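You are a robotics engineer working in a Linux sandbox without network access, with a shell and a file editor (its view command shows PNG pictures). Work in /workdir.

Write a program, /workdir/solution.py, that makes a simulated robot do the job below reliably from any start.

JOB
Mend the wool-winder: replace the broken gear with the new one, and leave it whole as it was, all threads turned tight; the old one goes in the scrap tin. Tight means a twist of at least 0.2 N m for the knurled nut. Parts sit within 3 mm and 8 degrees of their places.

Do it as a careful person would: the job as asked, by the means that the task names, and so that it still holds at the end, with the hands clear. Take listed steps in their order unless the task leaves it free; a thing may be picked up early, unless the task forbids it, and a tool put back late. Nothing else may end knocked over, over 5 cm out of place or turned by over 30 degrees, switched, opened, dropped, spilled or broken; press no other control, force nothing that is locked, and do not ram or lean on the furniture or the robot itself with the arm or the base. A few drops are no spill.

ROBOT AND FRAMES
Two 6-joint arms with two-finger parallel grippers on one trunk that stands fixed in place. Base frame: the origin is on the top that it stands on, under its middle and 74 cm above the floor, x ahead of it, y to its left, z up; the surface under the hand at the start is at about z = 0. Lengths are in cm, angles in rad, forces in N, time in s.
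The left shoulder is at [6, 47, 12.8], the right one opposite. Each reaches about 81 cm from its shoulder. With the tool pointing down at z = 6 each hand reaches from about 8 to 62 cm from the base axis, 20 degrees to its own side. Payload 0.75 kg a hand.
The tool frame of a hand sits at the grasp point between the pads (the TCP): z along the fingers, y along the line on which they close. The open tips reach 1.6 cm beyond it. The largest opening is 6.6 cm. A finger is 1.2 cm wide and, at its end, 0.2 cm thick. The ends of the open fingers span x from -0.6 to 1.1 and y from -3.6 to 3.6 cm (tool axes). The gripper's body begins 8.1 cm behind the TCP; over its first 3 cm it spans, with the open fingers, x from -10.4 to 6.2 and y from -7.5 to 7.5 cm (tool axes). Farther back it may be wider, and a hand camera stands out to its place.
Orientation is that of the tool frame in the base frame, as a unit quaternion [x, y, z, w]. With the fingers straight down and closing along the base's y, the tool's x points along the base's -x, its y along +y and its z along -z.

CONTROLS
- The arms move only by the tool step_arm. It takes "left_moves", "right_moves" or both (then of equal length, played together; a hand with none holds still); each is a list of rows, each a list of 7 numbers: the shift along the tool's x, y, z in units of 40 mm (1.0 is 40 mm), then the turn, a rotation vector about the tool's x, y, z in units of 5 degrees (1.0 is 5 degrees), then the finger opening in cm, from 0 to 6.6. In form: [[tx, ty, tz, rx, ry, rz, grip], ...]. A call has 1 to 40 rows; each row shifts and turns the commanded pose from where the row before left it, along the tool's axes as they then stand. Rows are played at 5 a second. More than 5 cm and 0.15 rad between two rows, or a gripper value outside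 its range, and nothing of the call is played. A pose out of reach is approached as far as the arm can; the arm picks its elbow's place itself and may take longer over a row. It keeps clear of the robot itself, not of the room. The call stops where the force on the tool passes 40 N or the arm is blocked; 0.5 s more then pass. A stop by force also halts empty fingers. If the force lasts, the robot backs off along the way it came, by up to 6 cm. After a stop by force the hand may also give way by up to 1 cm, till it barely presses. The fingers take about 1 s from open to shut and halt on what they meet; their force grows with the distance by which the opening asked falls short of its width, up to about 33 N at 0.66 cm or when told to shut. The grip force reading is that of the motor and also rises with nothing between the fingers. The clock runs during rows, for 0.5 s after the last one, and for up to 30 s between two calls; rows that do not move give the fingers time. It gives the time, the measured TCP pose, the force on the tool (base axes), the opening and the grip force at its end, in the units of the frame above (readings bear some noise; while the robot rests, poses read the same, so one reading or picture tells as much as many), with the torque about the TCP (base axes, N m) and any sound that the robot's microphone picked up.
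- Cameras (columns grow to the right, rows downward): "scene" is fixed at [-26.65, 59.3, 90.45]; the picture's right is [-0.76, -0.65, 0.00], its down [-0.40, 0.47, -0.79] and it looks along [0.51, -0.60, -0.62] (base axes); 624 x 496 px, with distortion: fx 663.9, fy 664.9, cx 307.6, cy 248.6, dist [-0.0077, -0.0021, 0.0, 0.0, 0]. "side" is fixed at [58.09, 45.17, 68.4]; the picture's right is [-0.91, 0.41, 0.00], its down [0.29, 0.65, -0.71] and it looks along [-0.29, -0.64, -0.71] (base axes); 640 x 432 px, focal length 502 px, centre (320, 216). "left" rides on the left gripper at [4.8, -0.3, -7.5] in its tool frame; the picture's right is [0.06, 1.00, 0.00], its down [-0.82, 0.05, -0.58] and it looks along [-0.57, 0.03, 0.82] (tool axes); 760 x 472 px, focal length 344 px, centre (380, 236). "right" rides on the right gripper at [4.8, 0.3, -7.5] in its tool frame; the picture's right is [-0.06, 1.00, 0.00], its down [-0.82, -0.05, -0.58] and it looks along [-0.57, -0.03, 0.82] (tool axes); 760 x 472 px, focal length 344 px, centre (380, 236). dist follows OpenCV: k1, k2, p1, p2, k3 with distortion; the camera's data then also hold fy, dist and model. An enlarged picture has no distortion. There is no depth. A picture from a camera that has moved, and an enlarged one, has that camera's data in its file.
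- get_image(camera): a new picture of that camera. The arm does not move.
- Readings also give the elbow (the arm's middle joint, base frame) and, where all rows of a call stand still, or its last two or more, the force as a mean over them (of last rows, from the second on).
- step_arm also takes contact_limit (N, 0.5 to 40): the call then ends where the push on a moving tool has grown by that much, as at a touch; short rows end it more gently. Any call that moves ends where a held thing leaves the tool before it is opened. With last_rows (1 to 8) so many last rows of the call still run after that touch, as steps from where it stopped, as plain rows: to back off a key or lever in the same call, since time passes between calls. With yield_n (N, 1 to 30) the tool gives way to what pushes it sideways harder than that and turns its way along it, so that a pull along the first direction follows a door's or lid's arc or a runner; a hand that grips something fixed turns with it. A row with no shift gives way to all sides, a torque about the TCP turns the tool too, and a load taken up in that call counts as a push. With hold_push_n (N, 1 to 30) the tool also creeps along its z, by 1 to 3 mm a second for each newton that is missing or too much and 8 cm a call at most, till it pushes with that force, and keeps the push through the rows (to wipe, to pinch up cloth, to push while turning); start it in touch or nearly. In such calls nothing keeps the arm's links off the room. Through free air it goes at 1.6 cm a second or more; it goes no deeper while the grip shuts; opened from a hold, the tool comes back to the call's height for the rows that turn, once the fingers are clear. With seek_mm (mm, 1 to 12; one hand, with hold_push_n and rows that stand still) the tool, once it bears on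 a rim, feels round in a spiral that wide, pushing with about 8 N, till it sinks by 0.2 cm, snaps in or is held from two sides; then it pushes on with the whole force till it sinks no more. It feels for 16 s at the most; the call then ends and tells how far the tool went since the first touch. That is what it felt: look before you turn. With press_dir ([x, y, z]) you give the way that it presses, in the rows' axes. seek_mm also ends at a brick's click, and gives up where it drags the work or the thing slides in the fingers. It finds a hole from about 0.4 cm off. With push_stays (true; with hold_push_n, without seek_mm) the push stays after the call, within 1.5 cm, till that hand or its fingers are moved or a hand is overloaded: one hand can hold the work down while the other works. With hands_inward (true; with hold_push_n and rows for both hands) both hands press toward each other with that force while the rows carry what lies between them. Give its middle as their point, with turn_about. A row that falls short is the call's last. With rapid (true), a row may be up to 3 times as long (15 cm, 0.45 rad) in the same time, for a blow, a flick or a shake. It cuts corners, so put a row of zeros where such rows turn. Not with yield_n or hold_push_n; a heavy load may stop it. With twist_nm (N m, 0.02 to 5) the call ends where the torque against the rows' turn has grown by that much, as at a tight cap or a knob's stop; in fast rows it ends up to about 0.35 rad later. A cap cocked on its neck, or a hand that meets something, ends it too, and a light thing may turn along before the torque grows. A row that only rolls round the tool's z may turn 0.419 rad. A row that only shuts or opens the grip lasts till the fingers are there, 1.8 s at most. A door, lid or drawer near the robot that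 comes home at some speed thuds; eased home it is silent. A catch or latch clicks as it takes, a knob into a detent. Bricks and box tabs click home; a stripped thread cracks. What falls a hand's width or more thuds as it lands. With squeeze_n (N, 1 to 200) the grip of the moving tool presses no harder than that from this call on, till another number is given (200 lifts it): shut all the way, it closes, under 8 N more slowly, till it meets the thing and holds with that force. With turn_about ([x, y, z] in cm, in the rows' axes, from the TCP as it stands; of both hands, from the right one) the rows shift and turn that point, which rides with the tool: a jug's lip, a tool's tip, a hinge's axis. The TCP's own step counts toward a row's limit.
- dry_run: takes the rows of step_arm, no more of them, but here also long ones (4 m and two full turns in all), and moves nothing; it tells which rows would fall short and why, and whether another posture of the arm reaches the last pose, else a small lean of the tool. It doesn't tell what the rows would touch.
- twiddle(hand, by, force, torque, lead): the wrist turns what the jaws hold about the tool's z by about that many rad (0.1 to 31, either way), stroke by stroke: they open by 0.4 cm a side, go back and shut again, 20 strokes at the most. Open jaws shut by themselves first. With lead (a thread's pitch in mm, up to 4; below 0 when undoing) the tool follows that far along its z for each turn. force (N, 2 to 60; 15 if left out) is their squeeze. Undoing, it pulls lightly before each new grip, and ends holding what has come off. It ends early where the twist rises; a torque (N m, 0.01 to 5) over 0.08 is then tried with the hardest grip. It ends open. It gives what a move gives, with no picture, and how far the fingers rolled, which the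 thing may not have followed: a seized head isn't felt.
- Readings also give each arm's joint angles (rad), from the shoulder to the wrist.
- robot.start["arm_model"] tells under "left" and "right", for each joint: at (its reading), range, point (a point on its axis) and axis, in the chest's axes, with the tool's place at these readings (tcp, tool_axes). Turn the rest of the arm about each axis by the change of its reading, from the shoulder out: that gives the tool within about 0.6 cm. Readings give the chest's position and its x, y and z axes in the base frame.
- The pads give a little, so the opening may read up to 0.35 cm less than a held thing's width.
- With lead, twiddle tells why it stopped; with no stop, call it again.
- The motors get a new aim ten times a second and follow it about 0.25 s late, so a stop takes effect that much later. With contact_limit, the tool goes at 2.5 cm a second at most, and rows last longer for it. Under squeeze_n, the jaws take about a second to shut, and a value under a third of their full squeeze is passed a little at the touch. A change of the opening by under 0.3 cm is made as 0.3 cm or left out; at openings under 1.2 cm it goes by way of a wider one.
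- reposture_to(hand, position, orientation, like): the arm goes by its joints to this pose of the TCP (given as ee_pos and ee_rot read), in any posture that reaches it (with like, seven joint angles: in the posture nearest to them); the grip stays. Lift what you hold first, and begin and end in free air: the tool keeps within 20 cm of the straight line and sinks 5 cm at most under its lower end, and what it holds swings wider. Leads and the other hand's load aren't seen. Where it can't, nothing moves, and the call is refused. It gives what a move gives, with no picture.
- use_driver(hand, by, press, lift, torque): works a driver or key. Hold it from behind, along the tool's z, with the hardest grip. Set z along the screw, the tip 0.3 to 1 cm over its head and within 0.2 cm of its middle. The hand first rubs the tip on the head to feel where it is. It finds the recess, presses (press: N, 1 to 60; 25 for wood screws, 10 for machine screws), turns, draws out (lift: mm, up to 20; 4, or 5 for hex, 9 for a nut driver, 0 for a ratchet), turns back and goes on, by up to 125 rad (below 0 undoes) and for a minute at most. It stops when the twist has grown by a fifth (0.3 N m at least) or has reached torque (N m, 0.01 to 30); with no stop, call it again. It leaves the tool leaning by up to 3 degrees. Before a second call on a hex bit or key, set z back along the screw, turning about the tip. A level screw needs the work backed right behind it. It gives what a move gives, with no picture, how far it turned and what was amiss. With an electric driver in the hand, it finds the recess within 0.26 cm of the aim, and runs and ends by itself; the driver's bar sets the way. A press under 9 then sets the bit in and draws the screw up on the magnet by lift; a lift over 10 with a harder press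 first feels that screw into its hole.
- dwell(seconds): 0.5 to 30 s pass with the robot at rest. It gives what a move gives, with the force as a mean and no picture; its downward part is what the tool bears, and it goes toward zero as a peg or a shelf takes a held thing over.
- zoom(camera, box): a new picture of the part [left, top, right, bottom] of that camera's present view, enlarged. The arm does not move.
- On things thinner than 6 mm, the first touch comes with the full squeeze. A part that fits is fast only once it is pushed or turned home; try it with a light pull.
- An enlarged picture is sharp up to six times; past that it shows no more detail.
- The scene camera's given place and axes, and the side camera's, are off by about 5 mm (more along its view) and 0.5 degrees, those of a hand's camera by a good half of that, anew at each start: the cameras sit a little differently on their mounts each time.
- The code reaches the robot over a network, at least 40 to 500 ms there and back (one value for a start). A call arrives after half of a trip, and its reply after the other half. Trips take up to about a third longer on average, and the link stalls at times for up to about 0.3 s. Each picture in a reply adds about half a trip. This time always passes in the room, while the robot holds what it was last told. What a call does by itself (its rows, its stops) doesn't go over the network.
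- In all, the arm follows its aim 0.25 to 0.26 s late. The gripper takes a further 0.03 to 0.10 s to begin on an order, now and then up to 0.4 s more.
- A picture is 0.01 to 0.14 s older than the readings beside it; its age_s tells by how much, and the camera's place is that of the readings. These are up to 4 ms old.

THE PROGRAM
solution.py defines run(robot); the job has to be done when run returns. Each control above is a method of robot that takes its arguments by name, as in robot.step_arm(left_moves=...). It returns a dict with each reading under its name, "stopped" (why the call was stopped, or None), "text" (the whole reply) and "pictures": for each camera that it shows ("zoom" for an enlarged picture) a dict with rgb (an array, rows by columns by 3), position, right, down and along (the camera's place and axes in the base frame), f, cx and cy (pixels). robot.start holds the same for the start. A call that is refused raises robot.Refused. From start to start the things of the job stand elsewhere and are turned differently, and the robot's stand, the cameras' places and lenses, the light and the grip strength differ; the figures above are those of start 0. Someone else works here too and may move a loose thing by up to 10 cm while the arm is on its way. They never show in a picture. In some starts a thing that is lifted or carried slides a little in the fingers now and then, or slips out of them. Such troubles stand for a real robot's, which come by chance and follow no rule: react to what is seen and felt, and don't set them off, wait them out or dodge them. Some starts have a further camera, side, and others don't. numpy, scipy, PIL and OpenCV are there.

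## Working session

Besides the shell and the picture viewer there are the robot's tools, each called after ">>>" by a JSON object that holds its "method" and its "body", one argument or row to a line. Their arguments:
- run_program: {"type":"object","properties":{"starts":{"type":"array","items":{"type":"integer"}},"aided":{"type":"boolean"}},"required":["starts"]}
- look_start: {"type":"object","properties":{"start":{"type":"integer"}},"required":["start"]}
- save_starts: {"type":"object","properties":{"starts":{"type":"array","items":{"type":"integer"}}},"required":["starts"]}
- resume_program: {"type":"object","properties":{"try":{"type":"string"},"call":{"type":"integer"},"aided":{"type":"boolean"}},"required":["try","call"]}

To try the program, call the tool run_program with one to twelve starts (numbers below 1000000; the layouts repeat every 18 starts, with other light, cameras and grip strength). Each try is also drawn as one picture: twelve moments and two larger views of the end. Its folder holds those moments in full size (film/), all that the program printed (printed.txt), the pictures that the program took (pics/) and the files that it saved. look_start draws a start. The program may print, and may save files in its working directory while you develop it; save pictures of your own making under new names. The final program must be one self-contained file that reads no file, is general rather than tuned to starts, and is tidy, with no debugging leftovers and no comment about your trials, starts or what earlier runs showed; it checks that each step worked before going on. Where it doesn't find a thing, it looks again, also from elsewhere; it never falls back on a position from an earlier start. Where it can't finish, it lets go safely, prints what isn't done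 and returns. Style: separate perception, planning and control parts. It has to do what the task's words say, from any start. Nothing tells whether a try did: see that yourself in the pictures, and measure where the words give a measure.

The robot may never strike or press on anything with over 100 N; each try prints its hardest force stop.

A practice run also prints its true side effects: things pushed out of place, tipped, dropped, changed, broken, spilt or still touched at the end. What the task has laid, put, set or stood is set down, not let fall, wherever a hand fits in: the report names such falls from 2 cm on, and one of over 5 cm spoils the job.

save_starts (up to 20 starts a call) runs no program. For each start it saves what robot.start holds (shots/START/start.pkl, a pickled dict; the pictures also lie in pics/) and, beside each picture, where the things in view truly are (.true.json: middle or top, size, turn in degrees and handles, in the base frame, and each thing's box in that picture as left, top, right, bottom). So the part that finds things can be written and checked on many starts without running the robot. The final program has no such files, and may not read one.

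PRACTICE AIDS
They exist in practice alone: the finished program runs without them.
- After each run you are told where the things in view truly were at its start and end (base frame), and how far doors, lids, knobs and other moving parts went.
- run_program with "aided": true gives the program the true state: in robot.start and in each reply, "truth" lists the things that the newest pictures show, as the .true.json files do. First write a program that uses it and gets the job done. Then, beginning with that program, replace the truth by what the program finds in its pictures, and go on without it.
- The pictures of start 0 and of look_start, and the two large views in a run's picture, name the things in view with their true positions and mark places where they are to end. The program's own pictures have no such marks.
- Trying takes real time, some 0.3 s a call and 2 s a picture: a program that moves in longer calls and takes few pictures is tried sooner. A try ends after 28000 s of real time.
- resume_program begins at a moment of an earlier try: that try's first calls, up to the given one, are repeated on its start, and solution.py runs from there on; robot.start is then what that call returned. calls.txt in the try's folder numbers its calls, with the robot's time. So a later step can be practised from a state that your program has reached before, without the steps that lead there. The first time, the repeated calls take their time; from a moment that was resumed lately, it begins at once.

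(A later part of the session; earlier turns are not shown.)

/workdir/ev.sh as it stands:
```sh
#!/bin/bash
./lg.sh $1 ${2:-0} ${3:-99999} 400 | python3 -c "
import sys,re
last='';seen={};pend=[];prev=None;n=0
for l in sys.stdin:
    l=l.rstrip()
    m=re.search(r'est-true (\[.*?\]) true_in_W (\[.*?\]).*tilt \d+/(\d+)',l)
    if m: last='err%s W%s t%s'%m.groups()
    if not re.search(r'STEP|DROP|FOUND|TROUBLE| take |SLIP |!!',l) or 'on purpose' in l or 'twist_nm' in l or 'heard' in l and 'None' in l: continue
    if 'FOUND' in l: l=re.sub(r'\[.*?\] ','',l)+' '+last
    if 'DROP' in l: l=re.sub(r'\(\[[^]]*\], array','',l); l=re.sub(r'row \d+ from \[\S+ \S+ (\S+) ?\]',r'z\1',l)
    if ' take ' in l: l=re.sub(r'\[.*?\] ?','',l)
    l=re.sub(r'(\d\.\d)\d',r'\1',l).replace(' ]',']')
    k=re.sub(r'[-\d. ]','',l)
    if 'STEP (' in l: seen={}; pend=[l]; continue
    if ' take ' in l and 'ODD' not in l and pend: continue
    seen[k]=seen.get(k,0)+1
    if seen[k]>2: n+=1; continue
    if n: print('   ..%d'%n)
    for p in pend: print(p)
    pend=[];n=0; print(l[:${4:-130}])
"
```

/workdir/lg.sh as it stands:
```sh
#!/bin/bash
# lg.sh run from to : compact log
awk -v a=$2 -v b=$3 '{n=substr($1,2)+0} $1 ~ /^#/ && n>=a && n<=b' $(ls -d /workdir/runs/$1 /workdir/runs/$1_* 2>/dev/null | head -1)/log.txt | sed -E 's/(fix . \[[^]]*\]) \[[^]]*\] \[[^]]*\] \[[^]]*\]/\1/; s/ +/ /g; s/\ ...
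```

>>> {"method": "run_program", "body": {
  "starts": [100,101,102,103,104,105,106,107,108,109,110,111],
  "aided": true
}}

```text
start 100: the program ran to its end; ended at 1538 s after 1025 calls; force stops 0; side effects: none; picture: runs/038_start100/film.png
truly, at the start (base frame, cm): winder base middle [30.3, -0.5, 3.5], turned -95.0 degrees; large gear middle [30.9, 6.6, 5.3], turned -95.0 degrees; small gear middle [30.0, -3.6, 5.3], turned -95.0 degrees; new gear middle [33.2, -25.3, 1.5], turned 43.0 degrees; bridge plate middle [30.3, -0.6, 4.6], turned -95.0 degrees; yarn guide middle [29.2, -12.7, 7.3], turned -95.0 degrees; winding cone middle [30.0, -3.6, 11.2], turned -95.0 degrees; knurled nut middle [31.4, 11.5, 5.6], turned -95.0 degrees; knurled nut middle [29.6, -8.5, 5.6], turned -95.0 degrees; push-on crank middle [31.1, 8.6, 8.5], turned -95.0 degrees; push-on turntable middle [30.0, -3.6, 8.7], turned -95.0 degrees; broken gear middle [30.5, 0.6, 3.3], turned -84.0 degrees; scrap tin top [47.3, 7.5, 1.3], turned -90.0 degrees; scrap tin middle [47.3, 7.5, 2.3], turned -90.0 degrees; winder board middle [46.8, -15.0, 1.7], turned -90.0 degrees; winder leaflet middle [62.7, -15.0, 14.2], turned -90.0 degrees
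truly, at the end (base frame, cm): winder base middle [27.7, -0.4, 3.5], turned -87.0 degrees; large gear middle [27.4, 6.7, 5.3], turned -87.0 degrees; small gear middle [27.8, -3.6, 5.3], turned -88.0 degrees; new gear middle [27.7, 0.7, 3.3], turned 81.0 degrees; bridge plate middle [27.7, -0.6, 4.6], turned -88.0 degrees; yarn guide middle [28.2, -12.7, 7.3], turned -90.0 degrees; winding cone middle [27.8, -3.7, 11.2], turned -76.0 degrees; knurled nut middle [27.2, 11.6, 5.6], turned -68.0 degrees; knurled nut middle [28.1, -8.5, 5.6], turned -11.0 degrees; push-on crank middle [27.4, 8.7, 8.5], turned -88.0 degrees; push-on turntable middle [27.8, -3.6, 8.7], turned 92.0 degrees; broken gear middle [47.2, 7.5, 1.9], turned -113.0 degrees; scrap tin top [47.3, 7.5, 1.3], turned -90.0 degrees; small t-shirt middle [31.1, 38.9, 3.2], its own corners (two of the hem, then the upper outer ends) [[23.2, 38.5, 0.1], [30.4, 39.3, 0.1], [36.0, 29.1, 0.1], [25.6, 46.6, 0.1]], the middle of its top edge [39.5, 36.7, 0.5], 20% lying open; salon towel middle [29.1, -67.4, 3.1], its own corners [[23.9, -56.5, 0.3], [31.6, -68.4, 0.3], [25.6, -77.9, 0.3], [33.1, -59.4, 1.2]], 18% lying open; folded t-shirt middle [59.9, 45.5, 3.7], turned -89.0 degrees
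Trouble: stopped in row 5 (left hand): the held thing left the tool; the commanded pose is now the measured one.
finished
calls 1025 recoveries 1

start 101: the program ran to its end; ended at 1249 s after 1006 calls; force stops 0; side effects: none; picture: runs/038_start101/film.png
truly, at the start (base frame, cm): winder base middle [26.2, -6.7, 3.5], turned -88.0 degrees; large gear middle [26.0, 0.4, 5.3], turned -88.0 degrees; small gear middle [26.3, -9.8, 5.3], turned -88.0 degrees; new gear middle [37.4, -11.0, 1.5], turned -167.0 degrees; bridge plate middle [26.2, -6.8, 4.6], turned -88.0 degrees; yarn guide middle [26.5, -19.0, 7.3], turned -88.0 degrees; winding cone middle [26.3, -9.8, 11.2], turned -88.0 degrees; knurled nut middle [25.8, 5.3, 5.6], turned -88.0 degrees; knurled nut middle [26.4, -14.8, 5.6], turned -88.0 degrees; push-on crank middle [25.9, 2.4, 8.5], turned -88.0 degrees; push-on turntable middle [26.3, -9.8, 8.7], turned -88.0 degrees; broken gear middle [26.2, -5.6, 3.3], turned -77.0 degrees; scrap tin top [45.3, 17.7, 1.3], turned -90.0 degrees; scrap tin middle [45.3, 17.7, 2.3], turned -90.0 degrees; winder board middle [44.9, -4.8, 1.7], turned -90.0 degrees; winder leaflet middle [60.8, -4.7, 14.2], turned -90.0 degrees
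truly, at the end (base frame, cm): winder base middle [26.1, -6.7, 3.5], turned -89.0 degrees; large gear middle [26.0, 0.3, 5.3], turned -90.0 degrees; small gear middle [26.2, -10.0, 5.3], turned -92.0 degrees; new gear middle [26.1, -5.7, 3.3], turned -121.0 degrees; bridge plate middle [26.1, -6.9, 4.6], turned -89.0 degrees; yarn guide middle [26.3, -19.1, 7.3], turned -88.0 degrees; winding cone middle [26.2, -10.0, 11.2], turned -73.0 degrees; knurled nut middle [25.9, 5.3, 5.6], turned -34.0 degrees; knurled nut middle [26.2, -14.8, 5.6], turned -27.0 degrees; push-on crank middle [26.0, 2.3, 8.5], turned -89.0 degrees; push-on turntable middle [26.2, -10.0, 8.7], turned -90.0 degrees; broken gear middle [45.5, 17.6, 1.9], turned -22.0 degrees; scrap tin top [45.3, 17.7, 1.3], turned -90.0 degrees; small t-shirt middle [31.1, 43.9, 3.2], its own corners (two of the hem, then the upper outer ends) [[23.2, 43.5, 0.1], [30.4, 44.3, 0.1], [36.0, 34.1, 0.1], [25.6, 51.6, 0.1]], the middle of its top edge [39.5, 41.7, 0.5], 20% lying open; salon towel middle [29.1, -62.4, 3.1], its own corners [[23.9, -51.5, 0.3], [31.6, -63.4, 0.3], [25.6, -72.9, 0.3], [33.1, -54.4, 1.2]], 18% lying open; scrap tin middle [45.3, 17.7, 2.3], turned -90.0 degrees
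Trouble: a thing has been moved.
finished
calls 1006 recoveries 1

start 102: the program ran to its end; ended at 1367 s after 974 calls; force stops 0; side effects: none; picture: runs/038_start102/film.png
truly, at the start (base frame, cm): winder base middle [29.9, -3.2, 3.5], turned -84.0 degrees; large gear middle [29.2, 3.9, 5.3], turned -84.0 degrees; small gear middle [30.2, -6.4, 5.3], turned -84.0 degrees; new gear middle [37.4, -24.5, 1.5], turned 130.0 degrees; bridge plate middle [29.9, -3.3, 4.6], turned -84.0 degrees; yarn guide middle [31.1, -15.4, 7.3], turned -84.0 degrees; winding cone middle [30.2, -6.4, 11.2], turned -84.0 degrees; knurled nut middle [28.8, 8.8, 5.6], turned -84.0 degrees; knurled nut middle [30.7, -11.3, 5.6], turned -84.0 degrees; push-on crank middle [29.0, 5.9, 8.5], turned -84.0 degrees; push-on turntable middle [30.2, -6.4, 8.7], turned -84.0 degrees; broken gear middle [29.9, -2.1, 3.3], turned -73.0 degrees; scrap tin top [45.1, 18.8, 1.3], turned -88.0 degrees; scrap tin middle [45.1, 18.8, 2.3], turned -88.0 degrees; winder board middle [45.3, -3.7, 1.7], turned -88.0 degrees; winder leaflet middle [61.2, -3.2, 14.2], turned -88.0 degrees
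truly, at the end (base frame, cm): winder base middle [29.7, -3.5, 3.5], turned -85.0 degrees; large gear middle [29.1, 3.6, 5.3], turned -87.0 degrees; small gear middle [30.0, -6.7, 5.3], turned -89.0 degrees; new gear middle [29.6, -2.4, 3.3], turned 176.0 degrees; bridge plate middle [29.6, -3.6, 4.6], turned -85.0 degrees; yarn guide middle [30.7, -15.7, 7.3], turned -84.0 degrees; winding cone middle [30.0, -6.7, 11.2], turned -90.0 degrees; knurled nut middle [28.7, 8.5, 5.6], turned -32.0 degrees; knurled nut middle [30.4, -11.5, 5.6], turned -20.0 degrees; push-on crank middle [28.9, 5.6, 8.5], turned -86.0 degrees; push-on turntable middle [30.0, -6.7, 8.7], turned 93.0 degrees; broken gear middle [44.2, 19.3, 1.9], turned -21.0 degrees; scrap tin top [45.1, 18.9, 1.3], turned -89.0 degrees; small t-shirt middle [31.1, 48.9, 3.2], its own corners (two of the hem, then the upper outer ends) [[23.2, 48.5, 0.1], [30.4, 49.3, 0.1], [36.0, 39.1, 0.1], [25.6, 56.6, 0.1]], the middle of its top edge [39.5, 46.7, 0.5], 20% lying open; salon towel middle [29.1, -57.4, 3.1], its own corners [[23.9, -46.5, 0.3], [31.6, -58.4, 0.3], [25.6, -67.9, 0.3], [33.1, -49.4, 1.2]], 18% lying open; scrap tin middle [45.1, 18.9, 2.3], turned -89.0 degrees
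finished
calls 974 recoveries 0

start 103: the program ran to its end; ended at 1538 s after 1024 calls; force stops 0; side effects: none; picture: runs/038_start103/film.png
truly, at the start (base frame, cm): winder base middle [29.4, -1.2, 3.5], turned -79.0 degrees; large gear middle [28.1, 5.7, 5.3], turned -79.0 degrees; small gear middle [30.0, -4.4, 5.3], turned -79.0 degrees; new gear middle [38.2, -22.1, 1.5], turned 1.0 degrees; bridge plate middle [29.4, -1.3, 4.6], turned -79.0 degrees; yarn guide middle [31.7, -13.3, 7.3], turned -79.0 degrees; winding cone middle [30.0, -4.4, 11.2], turned -79.0 degrees; knurled nut middle [27.2, 10.6, 5.6], turned -79.0 degrees; knurled nut middle [30.9, -9.2, 5.6], turned -79.0 degrees; push-on crank middle [27.7, 7.7, 8.5], turned -79.0 degrees; push-on turntable middle [30.0, -4.4, 8.7], turned -79.0 degrees; broken gear middle [29.3, -0.2, 3.3], turned -68.0 degrees; scrap tin top [44.7, 18.3, 1.3], turned -88.0 degrees; scrap tin middle [44.7, 18.3, 2.3], turned -88.0 degrees; winder board middle [44.9, -4.2, 1.7], turned -88.0 degrees; winder leaflet middle [60.8, -3.7, 14.2], turned -88.0 degrees
truly, at the end (base frame, cm): winder base middle [29.2, -1.3, 3.5], turned -81.0 degrees; large gear middle [28.1, 5.7, 5.3], turned -81.0 degrees; small gear middle [29.7, -4.4, 5.3], turned -90.0 degrees; new gear middle [29.1, -0.2, 3.3], turned 47.0 degrees; bridge plate middle [29.3, -1.4, 4.6], turned -81.0 degrees; yarn guide middle [31.1, -13.5, 7.3], turned -77.0 degrees; winding cone middle [29.6, -4.5, 11.2], turned -116.0 degrees; knurled nut middle [27.3, 10.5, 5.6], turned -12.0 degrees; knurled nut middle [30.4, -9.3, 5.6], turned -148.0 degrees; push-on crank middle [27.8, 7.7, 8.5], turned -82.0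 degrees; push-on turntable middle [29.7, -4.4, 8.7], turned -82.0 degrees; broken gear middle [44.9, 18.2, 1.9], turned -21.0 degrees; scrap tin top [44.8, 18.3, 1.3], turned -88.0 degrees; small t-shirt middle [31.1, 48.9, 3.2], its own corners (two of the hem, then the upper outer ends) [[23.2, 48.5, 0.1], [30.4, 49.3, 0.1], [36.0, 39.1, 0.1], [25.6, 56.6, 0.1]], the middle of its top edge [39.5, 46.7, 0.5], 20% lying open; salon towel middle [29.1, -57.4, 3.1], its own corners [[23.9, -46.5, 0.3], [31.6, -58.4, 0.3], [25.6, -67.9, 0.3], [33.1, -49.4, 1.2]], 18% lying open; scrap tin middle [44.8, 18.3, 2.3], turned -88.0 degrees
finished
calls 1024 recoveries 0

start 104: the program ran to its end; ended at 1578 s after 1027 calls; force stops 0; side effects: none; picture: runs/038_start104/film.png
truly, at the start (base frame, cm): winder base middle [31.6, -3.2, 3.5], turned -93.0 degrees; large gear middle [31.9, 3.9, 5.3], turned -93.0 degrees; small gear middle [31.4, -6.4, 5.3], turned -93.0 degrees; new gear middle [24.8, -36.0, 1.5], turned 6.0 degrees; bridge plate middle [31.6, -3.3, 4.6], turned -93.0 degrees; yarn guide middle [31.0, -15.5, 7.3], turned -93.0 degrees; winding cone middle [31.4, -6.4, 11.2], turned -93.0 degrees; knurled nut middle [32.2, 8.8, 5.6], turned -93.0 degrees; knurled nut middle [31.2, -11.3, 5.6], turned -93.0 degrees; push-on crank middle [32.0, 5.9, 8.5], turned -93.0 degrees; push-on turntable middle [31.4, -6.4, 8.7], turned -93.0 degrees; broken gear middle [31.7, -2.1, 3.3], turned -81.0 degrees; scrap tin top [46.6, 7.9, 1.3], turned -91.0 degrees; scrap tin middle [46.6, 7.9, 2.3], turned -91.0 degrees; winder board middle [45.9, -14.6, 1.7], turned -91.0 degrees; winder leaflet middle [61.8, -14.7, 14.2], turned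 -91.0 degrees
truly, at the end (base frame, cm): winder base middle [31.0, -3.3, 3.5], turned -93.0 degrees; large gear middle [31.4, 3.7, 5.3], turned -95.0 degrees; small gear middle [30.8, -6.5, 5.3], turned -101.0 degrees; new gear middle [31.1, -2.2, 3.3], turned 56.0 degrees; bridge plate middle [31.0, -3.5, 4.6], turned -94.0 degrees; yarn guide middle [30.3, -15.6, 7.3], turned -95.0 degrees; winding cone middle [30.9, -6.6, 11.2], turned 11.0 degrees; knurled nut middle [31.7, 8.7, 5.6], turned -65.0 degrees; knurled nut middle [30.5, -11.4, 5.6], turned -45.0 degrees; push-on crank middle [31.5, 5.7, 8.5], turned -93.0 degrees; push-on turntable middle [30.8, -6.5, 8.7], turned 75.0 degrees; broken gear middle [46.8, 7.5, 1.9], turned -23.0 degrees; scrap tin top [46.7, 7.9, 1.3], turned -91.0 degrees; small t-shirt middle [31.1, 38.9, 3.2], its own corners (two of the hem, then the upper outer ends) [[23.2, 38.5, 0.1], [30.4, 39.3, 0.1], [36.0, 29.1, 0.1], [25.6, 46.6, 0.1]], the middle of its top edge [39.5, 36.7, 0.5], 20% lying open; salon towel middle [29.1, -67.4, 3.1], its own corners [[23.9, -56.5, 0.3], [31.6, -68.4, 0.3], [25.6, -77.9, 0.3], [33.1, -59.4, 1.2]], 18% lying open; folded t-shirt middle [59.9, 45.5, 3.7], turned -89.0 degrees
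Trouble: a thing is not where it was.
finished
calls 1027 recoveries 1

start 105: the program ran to its end; ended at 1138 s after 964 calls; force stops 0; side effects: none; picture: runs/038_start105/film.png
truly, at the start (base frame, cm): winder base middle [23.1, 0.0, 3.5], turned -92.0 degrees; large gear middle [23.3, 7.1, 5.3], turned -92.0 degrees; small gear middle [23.0, -3.2, 5.3], turned -92.0 degrees; new gear middle [36.5, 2.0, 1.5], turned -175.0 degrees; bridge plate middle [23.1, -0.1, 4.6], turned -92.0 degrees; yarn guide middle [22.7, -12.3, 7.3], turned -92.0 degrees; winding cone middle [23.0, -3.2, 11.2], turned -92.0 degrees; knurled nut middle [23.5, 11.9, 5.6], turned -92.0 degrees; knurled nut middle [22.8, -8.1, 5.6], turned -92.0 degrees; push-on crank middle [23.4, 9.1, 8.5], turned -92.0 degrees; push-on turntable middle [23.0, -3.2, 8.7], turned -92.0 degrees; broken gear middle [23.2, 1.0, 3.3], turned -81.0 degrees; scrap tin top [42.2, 24.8, 1.3], turned -90.0 degrees; scrap tin middle [42.2, 24.8, 2.3], turned -90.0 degrees; winder board middle [41.8, 2.3, 1.7], turned -90.0 degrees; winder leaflet middle [57.7, 2.4, 14.2], turned -90.0 degrees
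truly, at the end (base frame, cm): winder base middle [23.1, -0.5, 3.5], turned -94.0 degrees; large gear middle [23.5, 6.5, 5.3], turned -94.0 degrees; small gear middle [22.9, -3.7, 5.3], turned -96.0 degrees; new gear middle [23.1, 0.5, 3.3], turned 144.0 degrees; bridge plate middle [23.1, -0.6, 4.6], turned -93.0 degrees; yarn guide middle [22.3, -12.8, 7.3], turned -87.0 degrees; winding cone middle [22.8, -3.7, 11.2], turned -106.0 degrees; knurled nut middle [23.8, 11.4, 5.6], turned -74.0 degrees; knurled nut middle [22.5, -8.6, 5.6], turned -122.0 degrees; push-on crank middle [23.6, 8.5, 8.5], turned -94.0 degrees; push-on turntable middle [22.9, -3.7, 8.7], turned -92.0 degrees; broken gear middle [42.4, 24.0, 1.9], turned -22.0 degrees; scrap tin top [42.2, 24.7, 1.3], turned -90.0 degrees; salon towel middle [29.1, -52.4, 3.1], its own corners [[23.9, -41.5, 0.3], [31.6, -53.4, 0.3], [25.6, -62.9, 0.3], [33.1, -44.4, 1.2]], 18% lying open; small t-shirt middle [31.1, 53.9, 3.2], its own corners (two of the hem, then the upper outer ends) [[23.2, 53.5, 0.1], [30.4, 54.3, 0.1], [36.0, 44.1, 0.1], [25.6, 61.6, 0.1]], the middle of its top edge [39.5, 51.7, 0.5], 20% lying open; scrap tin middle [42.2, 24.7, 2.3], turned -90.0 degrees
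finished
calls 964 recoveries 0

start 106: the program ran to its end; ended at 1162 s after 994 calls; force stops 0; side effects: none; picture: runs/038_start106/film.png
truly, at the start (base frame, cm): winder base middle [35.1, -6.7, 3.5], turned -84.0 degrees; large gear middle [34.4, 0.3, 5.3], turned -84.0 degrees; small gear middle [35.4, -9.9, 5.3], turned -84.0 degrees; new gear middle [20.1, -27.9, 1.5], turned -136.0 degrees; bridge plate middle [35.1, -6.8, 4.6], turned -84.0 degrees; yarn guide middle [36.3, -19.0, 7.3], turned -84.0 degrees; winding cone middle [35.4, -9.9, 11.2], turned -84.0 degrees; knurled nut middle [33.9, 5.2, 5.6], turned -84.0 degrees; knurled nut middle [35.9, -14.8, 5.6], turned -84.0 degrees; push-on crank middle [34.2, 2.3, 8.5], turned -84.0 degrees; push-on turntable middle [35.4, -9.9, 8.7], turned -84.0 degrees; broken gear middle [35.0, -5.6, 3.3], turned -73.0 degrees; scrap tin top [46.7, 16.6, 1.3], turned -93.0 degrees; scrap tin middle [46.7, 16.6, 2.3], turned -93.0 degrees; winder board middle [44.9, -5.8, 1.7], turned -93.0 degrees; winder leaflet middle [60.7, -6.8, 14.2], turned -93.0 degrees
truly, at the end (base frame, cm): winder base middle [34.7, -6.7, 3.5], turned -85.0 degrees; large gear middle [34.1, 0.3, 5.3], turned -85.0 degrees; small gear middle [35.0, -9.9, 5.3], turned -89.0 degrees; new gear middle [34.6, -5.7, 3.3], turned -96.0 degrees; bridge plate middle [34.8, -6.9, 4.6], turned -85.0 degrees; yarn guide middle [35.8, -19.1, 7.3], turned -84.0 degrees; winding cone middle [34.9, -9.9, 11.2], turned -93.0 degrees; knurled nut middle [33.7, 5.2, 5.6], turned -38.0 degrees; knurled nut middle [35.4, -14.8, 5.6], turned -28.0 degrees; push-on crank middle [33.9, 2.3, 8.5], turned -85.0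 degrees; push-on turntable middle [35.0, -9.9, 8.7], turned 108.0 degrees; broken gear middle [46.8, 16.7, 1.9], turned -26.0 degrees; scrap tin top [47.0, 16.8, 1.3], turned -94.0 degrees; small t-shirt middle [31.1, 43.9, 3.2], its own corners (two of the hem, then the upper outer ends) [[23.2, 43.5, 0.1], [30.4, 44.3, 0.1], [36.0, 34.1, 0.1], [25.6, 51.6, 0.1]], the middle of its top edge [39.5, 41.7, 0.5], 20% lying open; salon towel middle [29.1, -62.4, 3.1], its own corners [[23.9, -51.5, 0.3], [31.6, -63.4, 0.3], [25.6, -72.9, 0.3], [33.1, -54.4, 1.2]], 18% lying open; scrap tin middle [47.0, 16.8, 2.3], turned -94.0 degrees
finished
calls 994 recoveries 0

start 107: the program ran to its end; ended at 1111 s after 947 calls; force stops 0; side effects: none; picture: runs/038_start107/film.png
truly, at the start (base frame, cm): winder base middle [29.6, -7.6, 3.5], turned -98.0 degrees; large gear middle [30.6, -0.6, 5.3], turned -98.0 degrees; small gear middle [29.2, -10.8, 5.3], turned -98.0 degrees; new gear middle [32.0, -28.1, 1.5], turned -145.0 degrees; bridge plate middle [29.6, -7.7, 4.6], turned -98.0 degrees; yarn guide middle [27.9, -19.8, 7.3], turned -98.0 degrees; winding cone middle [29.2, -10.8, 11.2], turned -98.0 degrees; knurled nut middle [31.3, 4.3, 5.6], turned -98.0 degrees; knurled nut middle [28.5, -15.6, 5.6], turned -98.0 degrees; push-on crank middle [30.9, 1.4, 8.5], turned -98.0 degrees; push-on turntable middle [29.2, -10.8, 8.7], turned -98.0 degrees; broken gear middle [29.9, -6.6, 3.3], turned -87.0 degrees; scrap tin top [46.5, 16.4, 1.3], turned -92.0 degrees; scrap tin middle [46.5, 16.4, 2.3], turned -92.0 degrees; winder board middle [45.4, -6.1, 1.7], turned -92.0 degrees; winder leaflet middle [61.3, -6.5, 14.2],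 turned -92.0 degrees
truly, at the end (base frame, cm): winder base middle [29.4, -7.6, 3.5], turned -98.0 degrees; large gear middle [30.4, -0.6, 5.3], turned -98.0 degrees; small gear middle [29.0, -10.7, 5.3], turned -104.0 degrees; new gear middle [29.6, -6.5, 3.3], turned -85.0 degrees; bridge plate middle [29.5, -7.7, 4.6], turned -98.0 degrees; yarn guide middle [27.7, -19.7, 7.3], turned -97.0 degrees; winding cone middle [29.0, -10.7, 11.2], turned -86.0 degrees; knurled nut middle [31.1, 4.3, 5.6], turned -7.0 degrees; knurled nut middle [28.3, -15.6, 5.6], turned -27.0 degrees; push-on crank middle [30.7, 1.4, 8.5], turned -99.0 degrees; push-on turntable middle [29.0, -10.7, 8.7], turned 158.0 degrees; broken gear middle [46.7, 16.3, 1.9], turned -23.0 degrees; scrap tin top [46.6, 16.4, 1.3], turned -92.0 degrees; small t-shirt middle [31.1, 43.9, 3.2], its own corners (two of the hem, then the upper outer ends) [[23.2, 43.5, 0.1], [30.4, 44.3, 0.1], [36.0, 34.1, 0.1], [25.6, 51.6, 0.1]], the middle of its top edge [39.5, 41.7, 0.5], 20% lying open; salon towel middle [29.1, -62.4, 3.1], its own corners [[23.9, -51.5, 0.3], [31.6, -63.4, 0.3], [25.6, -72.9, 0.3], [33.1, -54.4, 1.2]], 18% lying open; scrap tin middle [46.6, 16.4, 2.3], turned -92.0 degrees
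finished
calls 947 recoveries 0

start 108: the program ran to its end; ended at 1265 s after 1077 calls; force stops 0; side effects: none; picture: runs/038_start108/film.png
truly, at the start (base frame, cm): winder base middle [34.2, -11.8, 3.5], turned -91.0 degrees; large gear middle [34.3, -4.7, 5.3], turned -91.0 degrees; small gear middle [34.1, -15.0, 5.3], turned -91.0 degrees; new gear middle [31.7, -32.5, 1.5], turned -31.0 degrees; bridge plate middle [34.2, -11.9, 4.6], turned -91.0 degrees; yarn guide middle [34.0, -24.1, 7.3], turned -91.0 degrees; winding cone middle [34.1, -15.0, 11.2], turned -91.0 degrees; knurled nut middle [34.3, 0.2, 5.6], turned -91.0 degrees; knurled nut middle [34.1, -19.9, 5.6], turned -91.0 degrees; push-on crank middle [34.3, -2.7, 8.5], turned -91.0 degrees; push-on turntable middle [34.1, -15.0, 8.7], turned -91.0 degrees; broken gear middle [34.3, -10.7, 3.3], turned -80.0 degrees; scrap tin top [42.6, 14.0, 1.3], turned -87.0 degrees; scrap tin middle [42.6, 14.0, 2.3], turned -87.0 degrees; winder board middle [43.3, -8.5, 1.7], turned -87.0 degrees; winder leaflet middle [59.1, -7.7, 14.2], turned -87.0 degrees
truly, at the end (base frame, cm): winder base middle [34.0, -11.4, 3.5], turned -90.0 degrees; large gear middle [34.0, -4.3, 5.3], turned -89.0 degrees; small gear middle [34.0, -14.5, 5.3], turned -97.0 degrees; new gear middle [34.0, -10.3, 3.3], turned 36.0 degrees; bridge plate middle [34.1, -11.4, 4.6], turned -90.0 degrees; yarn guide middle [34.0, -23.6, 7.3], turned -95.0 degrees; winding cone middle [34.0, -14.6, 11.2], turned -83.0 degrees; knurled nut middle [34.0, 0.6, 5.6], turned -99.0 degrees; knurled nut middle [34.0, -19.5, 5.6], turned -84.0 degrees; push-on crank middle [34.0, -2.3, 8.5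], turned -89.0 degrees; push-on turntable middle [34.0, -14.5, 8.7], turned 54.0 degrees; broken gear middle [42.7, 13.9, 1.9], turned -110.0 degrees; scrap tin top [42.7, 14.0, 1.3], turned -87.0 degrees; small t-shirt middle [31.1, 43.9, 3.2], its own corners (two of the hem, then the upper outer ends) [[23.2, 43.5, 0.1], [30.4, 44.3, 0.1], [36.0, 34.1, 0.1], [25.6, 51.6, 0.1]], the middle of its top edge [39.5, 41.7, 0.5], 20% lying open; salon towel middle [29.1, -62.4, 3.1], its own corners [[23.9, -51.5, 0.3], [31.6, -63.4, 0.3], [25.6, -72.9, 0.3], [33.1, -54.4, 1.2]], 18% lying open; scrap tin middle [42.7, 14.0, 2.3], turned -87.0 degrees
finished
calls 1077 recoveries 0

start 109: the program ran to its end; ended at 1330 s after 1028 calls; force stops 0; side effects: none; picture: runs/038_start109/film.png
truly, at the start (base frame, cm): winder base middle [29.1, -19.7, 3.5], turned -89.0 degrees; large gear middle [29.0, -12.6, 5.3], turned -89.0 degrees; small gear middle [29.1, -22.9, 5.3], turned -89.0 degrees; new gear middle [35.0, -40.2, 1.5], turned 16.0 degrees; bridge plate middle [29.1, -19.8, 4.6], turned -89.0 degrees; yarn guide middle [29.2, -32.0, 7.3], turned -89.0 degrees; winding cone middle [29.1, -22.9, 11.2], turned -89.0 degrees; knurled nut middle [28.9, -7.7, 5.6], turned -89.0 degrees; knurled nut middle [29.2, -27.8, 5.6], turned -89.0 degrees; push-on crank middle [29.0, -10.6, 8.5], turned -89.0 degrees; push-on turntable middle [29.1, -22.9, 8.7], turned -89.0 degrees; broken gear middle [29.2, -18.6, 3.3], turned -78.0 degrees; scrap tin top [42.9, 6.5, 1.3], turned -86.0 degrees; small t-shirt middle [31.1, 33.9, 3.2], its own corners (two of the hem, then the upper outer ends) [[23.2, 33.5, 0.1], [30.4, 34.3, 0.1],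 [36.0, 24.1, 0.1], [25.6, 41.6, 0.1]], the middle of its top edge [39.5, 31.7, 0.5], 20% lying open; folded t-shirt middle [59.9, 40.5, 3.7], turned -89.0 degrees; folded t-shirt middle [59.8, 39.6, 1.6], turned -91.0 degrees
truly, at the end (base frame, cm): winder base middle [29.0, -19.3, 3.5], turned -89.0 degrees; large gear middle [28.9, -12.2, 5.3], turned -90.0 degrees; small gear middle [29.0, -22.5, 5.3], turned -92.0 degrees; new gear middle [29.0, -18.2, 3.3], turned 104.0 degrees; bridge plate middle [28.9, -19.4, 4.6], turned -90.0 degrees; yarn guide middle [29.1, -31.6, 7.3], turned -89.0 degrees; winding cone middle [29.1, -22.5, 11.2], turned -104.0 degrees; knurled nut middle [28.9, -7.3, 5.6], turned -31.0 degrees; knurled nut middle [29.1, -27.4, 5.6], turned -42.0 degrees; push-on crank middle [28.9, -10.2, 8.5], turned -89.0 degrees; push-on turntable middle [29.0, -22.5, 8.7], turned 91.0 degrees; broken gear middle [43.0, 5.8, 1.9], turned -131.0 degrees; scrap tin top [42.9, 6.5, 1.3], turned -86.0 degrees; small t-shirt middle [31.1, 33.9, 3.2], its own corners (two of the hem, then the upper outer ends) [[23.2, 33.5, 0.1], [30.4, 34.3, 0.1], [36.0, 24.1, 0.1], [25.6, 41.6, 0.1]], the middle of its top edge [39.5, 31.7, 0.5], 20% lying open; winder board middle [43.9, -16.0, 1.7], turned -86.0 degrees; folded t-shirt middle [59.9, 40.5, 3.7], turned -89.0 degrees
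Trouble: the crank's nut is still on its thread.
finished
calls 1028 recoveries 1

start 110: the program ran to its end; ended at 1297 s after 951 calls; force stops 0; side effects: none; picture: runs/038_start110/film.png
truly, at the start (base frame, cm): winder base middle [30.3, 1.9, 3.5], turned -99.0 degrees; large gear middle [31.4, 8.9, 5.3], turned -99.0 degrees; small gear middle [29.8, -1.2, 5.3], turned -99.0 degrees; new gear middle [40.0, -30.9, 1.5], turned -116.0 degrees; bridge plate middle [30.3, 1.8, 4.6], turned -99.0 degrees; yarn guide middle [28.3, -10.2, 7.3], turned -99.0 degrees; winding cone middle [29.8, -1.2, 11.2], turned -99.0 degrees; knurled nut middle [32.2, 13.7, 5.6], turned -99.0 degrees; knurled nut middle [29.0, -6.1, 5.6], turned -99.0 degrees; push-on crank middle [31.7, 10.9, 8.5], turned -99.0 degrees; push-on turntable middle [29.8, -1.2, 8.7], turned -99.0 degrees; broken gear middle [30.5, 2.9, 3.3], turned -88.0 degrees; scrap tin top [47.3, 12.5, 1.3], turned -90.0 degrees; scrap tin middle [47.3, 12.5, 2.3], turned -90.0 degrees; winder board middle [46.8, -10.0, 1.7], turned -90.0 degrees; winder leaflet middle [62.7, -10.0, 14.2], turned -90.0 degrees
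truly, at the end (base frame, cm): winder base middle [29.6, 1.6, 3.5], turned -99.0 degrees; large gear middle [30.8, 8.6, 5.3], turned -101.0 degrees; small gear middle [29.1, -1.5, 5.3], turned -101.0 degrees; new gear middle [29.8, 2.7, 3.3], turned -64.0 degrees; bridge plate middle [29.5, 1.4, 4.6], turned -99.0 degrees; yarn guide middle [27.6, -10.6, 7.3], turned -99.0 degrees; winding cone middle [29.2, -1.6, 11.2], turned -114.0 degrees; knurled nut middle [31.6, 13.4, 5.6], turned -25.0 degrees; knurled nut middle [28.3, -6.4, 5.6], turned -29.0 degrees; push-on crank middle [31.1, 10.6, 8.5], turned -100.0 degrees; push-on turntable middle [29.1, -1.5, 8.7], turned 78.0 degrees; broken gear middle [47.4, 12.6, 1.9], turned -45.0 degrees; scrap tin top [47.3, 12.5, 1.3], turned -90.0 degrees; small t-shirt middle [31.1, 43.9, 3.2], its own corners (two of the hem, then the upper outer ends) [[23.2, 43.5, 0.1], [30.4, 44.3, 0.1], [36.0, 34.1, 0.1], [25.6, 51.6, 0.1]], the middle of its top edge [39.5, 41.7, 0.5], 20% lying open; salon towel middle [29.1, -62.4, 3.1], its own corners [[24.0, -51.5, 0.3], [31.6, -63.4, 0.3], [25.6, -72.9, 0.3], [33.1, -54.4, 1.2]], 18% lying open; folded t-shirt middle [59.9, 50.5, 3.7], turned -89.0 degrees
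Trouble: a thing is not where it was.
finished
calls 951 recoveries 1

start 111: the program ran to its end; ended at 1079 s after 953 calls; force stops 0; side effects: none; picture: runs/038_start111/film.png
truly, at the start (base frame, cm): winder base middle [26.2, 18.7, 3.5], turned -85.0 degrees; large gear middle [25.6, 25.7, 5.3], turned -85.0 degrees; small gear middle [26.4, 15.5, 5.3], turned -85.0 degrees; new gear middle [31.6, -12.0, 1.5], turned -142.0 degrees; bridge plate middle [26.2, 18.6, 4.6], turned -85.0 degrees; yarn guide middle [27.2, 6.4, 7.3], turned -85.0 degrees; winding cone middle [26.4, 15.5, 11.2], turned -85.0 degrees; knurled nut middle [25.2, 30.6, 5.6], turned -85.0 degrees; knurled nut middle [26.9, 10.6, 5.6], turned -85.0 degrees; push-on crank middle [25.4, 27.7, 8.5], turned -85.0 degrees; push-on turntable middle [26.4, 15.5, 8.7], turned -85.0 degrees; broken gear middle [26.2, 19.7, 3.3], turned -74.0 degrees; scrap tin top [41.3, 23.3, 1.3], turned -89.0 degrees; salon towel middle [29.1, -52.4, 3.1], its own corners [[24.0, -41.5, 0.3], [31.6, -53.4, 0.3], [25.6, -62.9, 0.3], [33.1, -44.4, 1.2]], 18% lying open; scrap tin middle [41.3, 23.3, 2.3], turned -89.0 degrees; small t-shirt middle [31.1, 53.9, 3.2], its own corners (two of the hem, then the upper outer ends) [[23.2, 53.5, 0.1], [30.4, 54.3, 0.1], [36.0, 44.1, 0.1], [25.6, 61.6, 0.1]], the middle of its top edge [39.5, 51.7, 0.5], 20% lying open
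truly, at the end (base frame, cm): winder base middle [26.2, 18.7, 3.5], turned -86.0 degrees; large gear middle [25.7, 25.7, 5.3], turned -87.0 degrees; small gear middle [26.5, 15.5, 5.3], turned -87.0 degrees; new gear middle [26.2, 19.8, 3.3], turned -141.0 degrees; bridge plate middle [26.3, 18.5, 4.6], turned -86.0 degrees; yarn guide middle [27.2, 6.4, 7.3], turned -73.0 degrees; winding cone middle [26.4, 15.6, 11.2], turned -87.0 degrees; knurled nut middle [25.3, 30.7, 5.6], turned -54.0 degrees; knurled nut middle [26.8, 10.6, 5.6], turned -85.0 degrees; push-on crank middle [25.6, 27.7, 8.5], turned -87.0 degrees; push-on turntable middle [26.5, 15.5, 8.7], turned 123.0 degrees; broken gear middle [41.5, 23.2, 1.9], turned -44.0 degrees; scrap tin top [41.3, 23.3, 1.3], turned -89.0 degrees; salon towel middle [29.1, -52.4, 3.1], its own corners [[24.0, -41.5, 0.3], [31.6, -53.4, 0.3], [25.6, -62.9, 0.3], [33.1, -44.4, 1.2]], 18% lying open; small t-shirt middle [31.1, 53.9, 3.2], its own corners (two of the hem, then the upper outer ends) [[23.2, 53.5, 0.1], [30.4, 54.3, 0.1], [36.0, 44.1, 0.1], [25.6, 61.6, 0.1]], the middle of its top edge [39.5, 51.7, 0.5], 20% lying open; scrap tin middle [41.3, 23.3, 2.3], turned -89.0 degrees
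finished
calls 953 recoveries 0
```

```bash
cd /workdir && rm -rf src_bak_038 && cp -r src src_bak_038; grep -E "STEP|base \[|SLIP|FOUND" runs/038_start100/log.txt | sed -E 's/fix .*base/base/; s/ +/ /g' | cut -c1-140; ./ev.sh 038_start109; ./ev.sh 038_start104;  ./ev.sh 038_start110
```

```text
#7 base [30.29 0.26] -95.5 
#14 FOUND new gear board [ 32.97 -24.8 0.83] lean 0
#14 STEP ('cone', 'board')
#60 STEP ('guide', 'holder')
#121 STEP ('turntable', 'board')
#174 STEP ('crank', 'board')
#226 STEP ("crank's nut", 'board')
#243 base [29.17 0.55] -89.8 
#250 base [28.14 0.66] -87.7 
#329 STEP ("guide's nut", 'board')
#424 STEP ('bridge', 'board')
#459 STEP ('broken gear', 'tin')
#521 STEP ('new gear', 'seat')
#567 STEP ('bridge', 'seat')
#616 STEP ("crank's nut", 'seat')
#656 STEP ("guide's nut", 'seat')
#691 STEP ("crank's nut", 'tight')
#748 STEP ("guide's nut", 'tight')
#816 STEP ('guide', 'seat')
#876 STEP ('crank', 'seat')
#920 STEP ('turntable', 'seat')
#963 STEP ('cone', 'seat')
#1020 STEP ('guide', 'checked')
#1022 STEP ('cone', 'checked')
#14 FOUND new gear board lean 0 err[0.0 -0.0 -0.0] W[20.5 5.6 1.5] t0
#204 STEP ("crank's nut", 'board')
#265 TROUBLE in lift_nut the crank's nut is still on its thread []
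#269 take crank's nut from seat right pitch 0 -> board 
#14 FOUND new gear board lean 0 err[0.0 0.3 0.0] W[33.0 -5.2 1.5] t0
#955 STEP ('cone', 'seat')
#957 TROUBLE in watch a thing is not where it was []
#969 FOUND cone board lean 0 err[-0.1 0.2 -0.0] W[40.3 7.9 4.4] t0
#969 take cone from board right pitch 0 -> seat 
#14 FOUND new gear board lean 0 err[0.2 -0.9 -0.0] W[30.8 14.7 1.5] t0
#441 STEP ('new gear', 'seat')
#444 TROUBLE in watch a thing is not where it was []
#448 FOUND new gear board lean 0 err[0.1 -0.5 -0.3] W[37.4 8.5 1.5] t0
#448 take new gear from board right pitch 0 -> seat 
```

View /workdir/runs/038_start100/film.png

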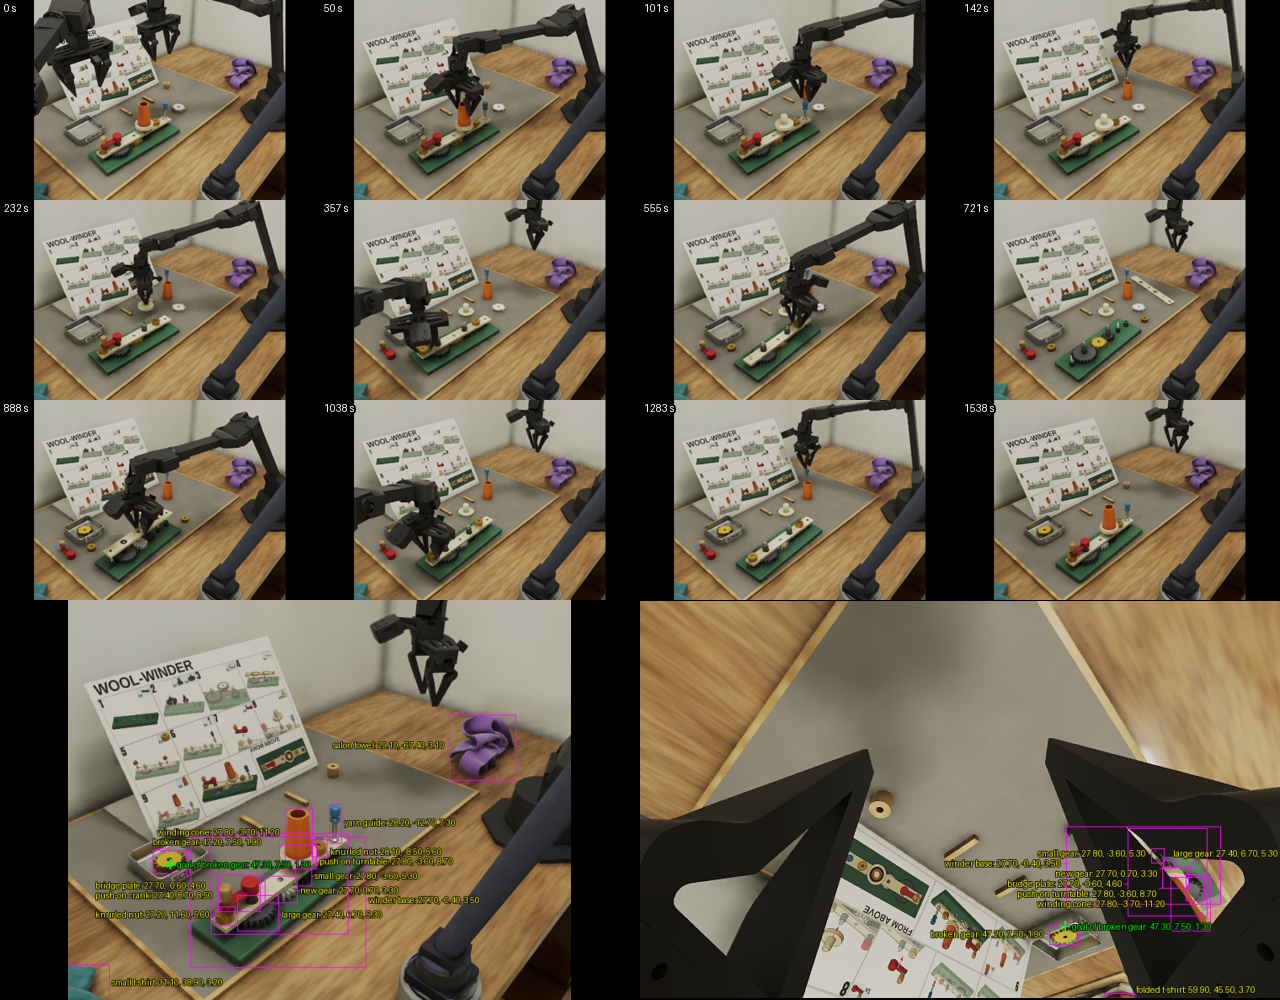

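```bash
cd /workdir && ./lg.sh 038_start100 226 268 170; echo; grep -E "left the tool" runs/038_start100/log.txt | cut -c1-100
```

```text
#226 locate crank 0.91 [0.99/95] [40.61 17.56 1.02] est-true [0.01 -0.13 0.12] true_in_W [-18.41 10.72 2.7 ] yaw -85/-85 tilt 1/0
#226 == checkpoint ('crank', 'board') time 338.7 cpu 36 mem 170
#226 STEP ("crank's nut", 'board')
#226 take crank's nut from seat left pitch 0 -> board [23.91 17.79 0.9 ] 
#226 loosen
#227 travel l [31.38 12.25 11.15] top 11.2 miss [0.09 0.01 -0.49] t 345.7
#228 fix l [0.96/427 0.95/286 0.99/143] 
#228 on_seat crank's nut True [0.99/75] h -0.02 est-true [0.05 -0.04 0.02] true_in_W [-12.05 0.04 5.6 ] yaw -0/0 tilt 0/0
#230 settle 2 [0.09 0.02 -0.1 ] 0.3deg
#231 fix l [0.96/391 0.94/265 0.98/124] 
#231 on_seat crank's nut True [1.00/76] h -0.03 est-true [0.06 -0.03 0.02] true_in_W [-12.05 0.04 5.6 ] yaw -0/0 tilt 0/0
#234 settle 3 [0.01 0.06 -0.05] 0.2deg
#235 fix l [0.96/397 0.95/266 0.98/129] 
#235 on_seat crank's nut True [1.00/76] h -0.03 est-true [0.06 -0.03 0.01] true_in_W [-12.05 0.04 5.6 ] yaw -0/0 tilt 0/0
#237 slide l -1.69 True 2 moved [-0.02 0.1 -1.61] push 0 F [1.2 -1. 4.5] gap 3.5
#238 fix l [0.95/325 0.94/234 0.96/91] 
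#238 on_seat crank's nut True [1.00/76] h -0.02 est-true [0.06 -0.02 0.03] true_in_W [-12.05 0.04 5.6 ] yaw -0/0 tilt 0/0
#239 grip 0.0 2.41 32.8 [1.6 -2.4 6.2]
#240 roll 2.79 False lag -0.011 twist -0.04 [-3.1 3.7 10.4] 2.45 32.9
#241 grip 3.6 3.54 0.0 [-0.3 1.2 3.5]
#242 roll -2.78 False lag 0.020 twist 0.10 [7.7 -2.6 3. ] 3.5 0.1
#243 fix l [0.10/32 0.09/28 0.10/32 0.13/43 0.87/253 0.29/120 0.87/255] base [29.17 0.55] -89.8 
#243 on_seat crank's nut True [1.00/55] h -0.04 est-true [-0. 0.07 -0.09] true_in_W [-12. -0.07 5.7 ] yaw -0/-59 tilt 0/0
#244 settle 1 [-0.07 0.05 -0.1 ] 0.5deg
#245 grip 0.0 2.07 33.2 [8.1 -15.5 -0.1]
#246 !! step_arm {} | stopped in row 5 (left hand): the held thing left the tool;  | 
#246 TROUBLE in roll_to stopped in row 5 (left hand): the held thing left the tool;  []
#246 RECOVER () {'set_down': False}
#246 == checkpoint recover time 376.0 cpu 39 mem 170
#248 travel l [29.44 13.19 13.77] top 13.8 miss [-0.03 0.16 -0.94] t 378.6
#248 take crank's nut from seat left pitch 0 -> board [38.86 11.67 0.9 ] 
#248 loosen
#249 travel l [29.06 12.6 10.22] top 12.8 miss [0.22 -0.09 1.05] t 382.3
#250 fix l [0.19/82 0.22/94 0.18/79 0.93/437 0.91/302 0.98/134] base [28.14 0.66] -87.7 
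#250 on_seat crank's nut True [1.00/76] h 0.01 est-true [-0.08 0.01 -0.05] true_in_W [-11.92 -0.02 5.7 ] yaw -0/-80 tilt 0/0
#251 settle 1 [0.03 -0.01 -0.16] 0.8deg
#252 fix l [0.95/366 0.94/261 0.96/102] 
#252 on_seat crank's nut True [1.00/76] h 0.03 est-true [-0.08 0.01 -0.03] true_in_W [-11.92 -0.02 5.7 ] yaw -0/-80 tilt 0/0
#255 slide l -1.83 True 3 moved [-0.05 0.2 -2.02] push 0 F [-5.9 7.4 -0.9] gap 3.6
#256 fix l [0.90/301 0.90/226 0.98/79] 
#256 on_seat crank's nut True [1.00/76] h 0.04 est-true [-0.08 0.02 -0.01] true_in_W [-11.92 -0.02 5.7 ] yaw -0/-80 tilt 0/0
#258 settle 2 [-0.03 0.07 -0.18] 0.7deg
#259 grip 0.0 2.48 32.9 [3. -3.7 0.3]
#260 roll 2.78 False lag -0.016 twist -0.03 [1.1 -1.8 -0.3] 2.48 33.0
#261 grip 3.6 3.57 0.1 [0. 1.4 -4.4]
#262 roll -2.80 False lag 0.005 twist -0.04 [2. -2.5 -2.9] 3.57 0.1
#263 fix l [0.93/322 0.93/247 0.99/80] 
#263 on_seat crank's nut True [1.00/76] h 0.11 est-true [-0.08 0.03 -0.04] true_in_W [-11.92 -0.02 5.8 ] yaw -0/-126 tilt 0/0
#264 grip 0.0 2.48 33.4 [2.8 -3.7 -0.4]
#265 roll 2.78 False lag -0.022 twist 0.01 [3.5 -5.2 0. ] 2.48 32.9
#266 grip 3.6 3.57 0.1 [2.9 -5.5 -2.2]
#267 roll -2.80 False lag -0.002 twist -0.03 [1.1 -2.4 -4.6] 3.57 0.1
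#268 fix l [0.91/314 0.89/237 1.00/78] 
#268 on_seat crank's nut True [1.00/76] h 0.21 est-true [0.02 0.02 -0.05] true_in_W [-12.01 -0.02 5.9 ] yaw -0/-165 tilt 0/0

#246    !! step_arm {} | stopped in row 5 (left hand): the held thing left the tool; the commanded p
#246    TROUBLE in roll_to stopped in row 5 (left hand): the held thing left the tool; the commanded
```

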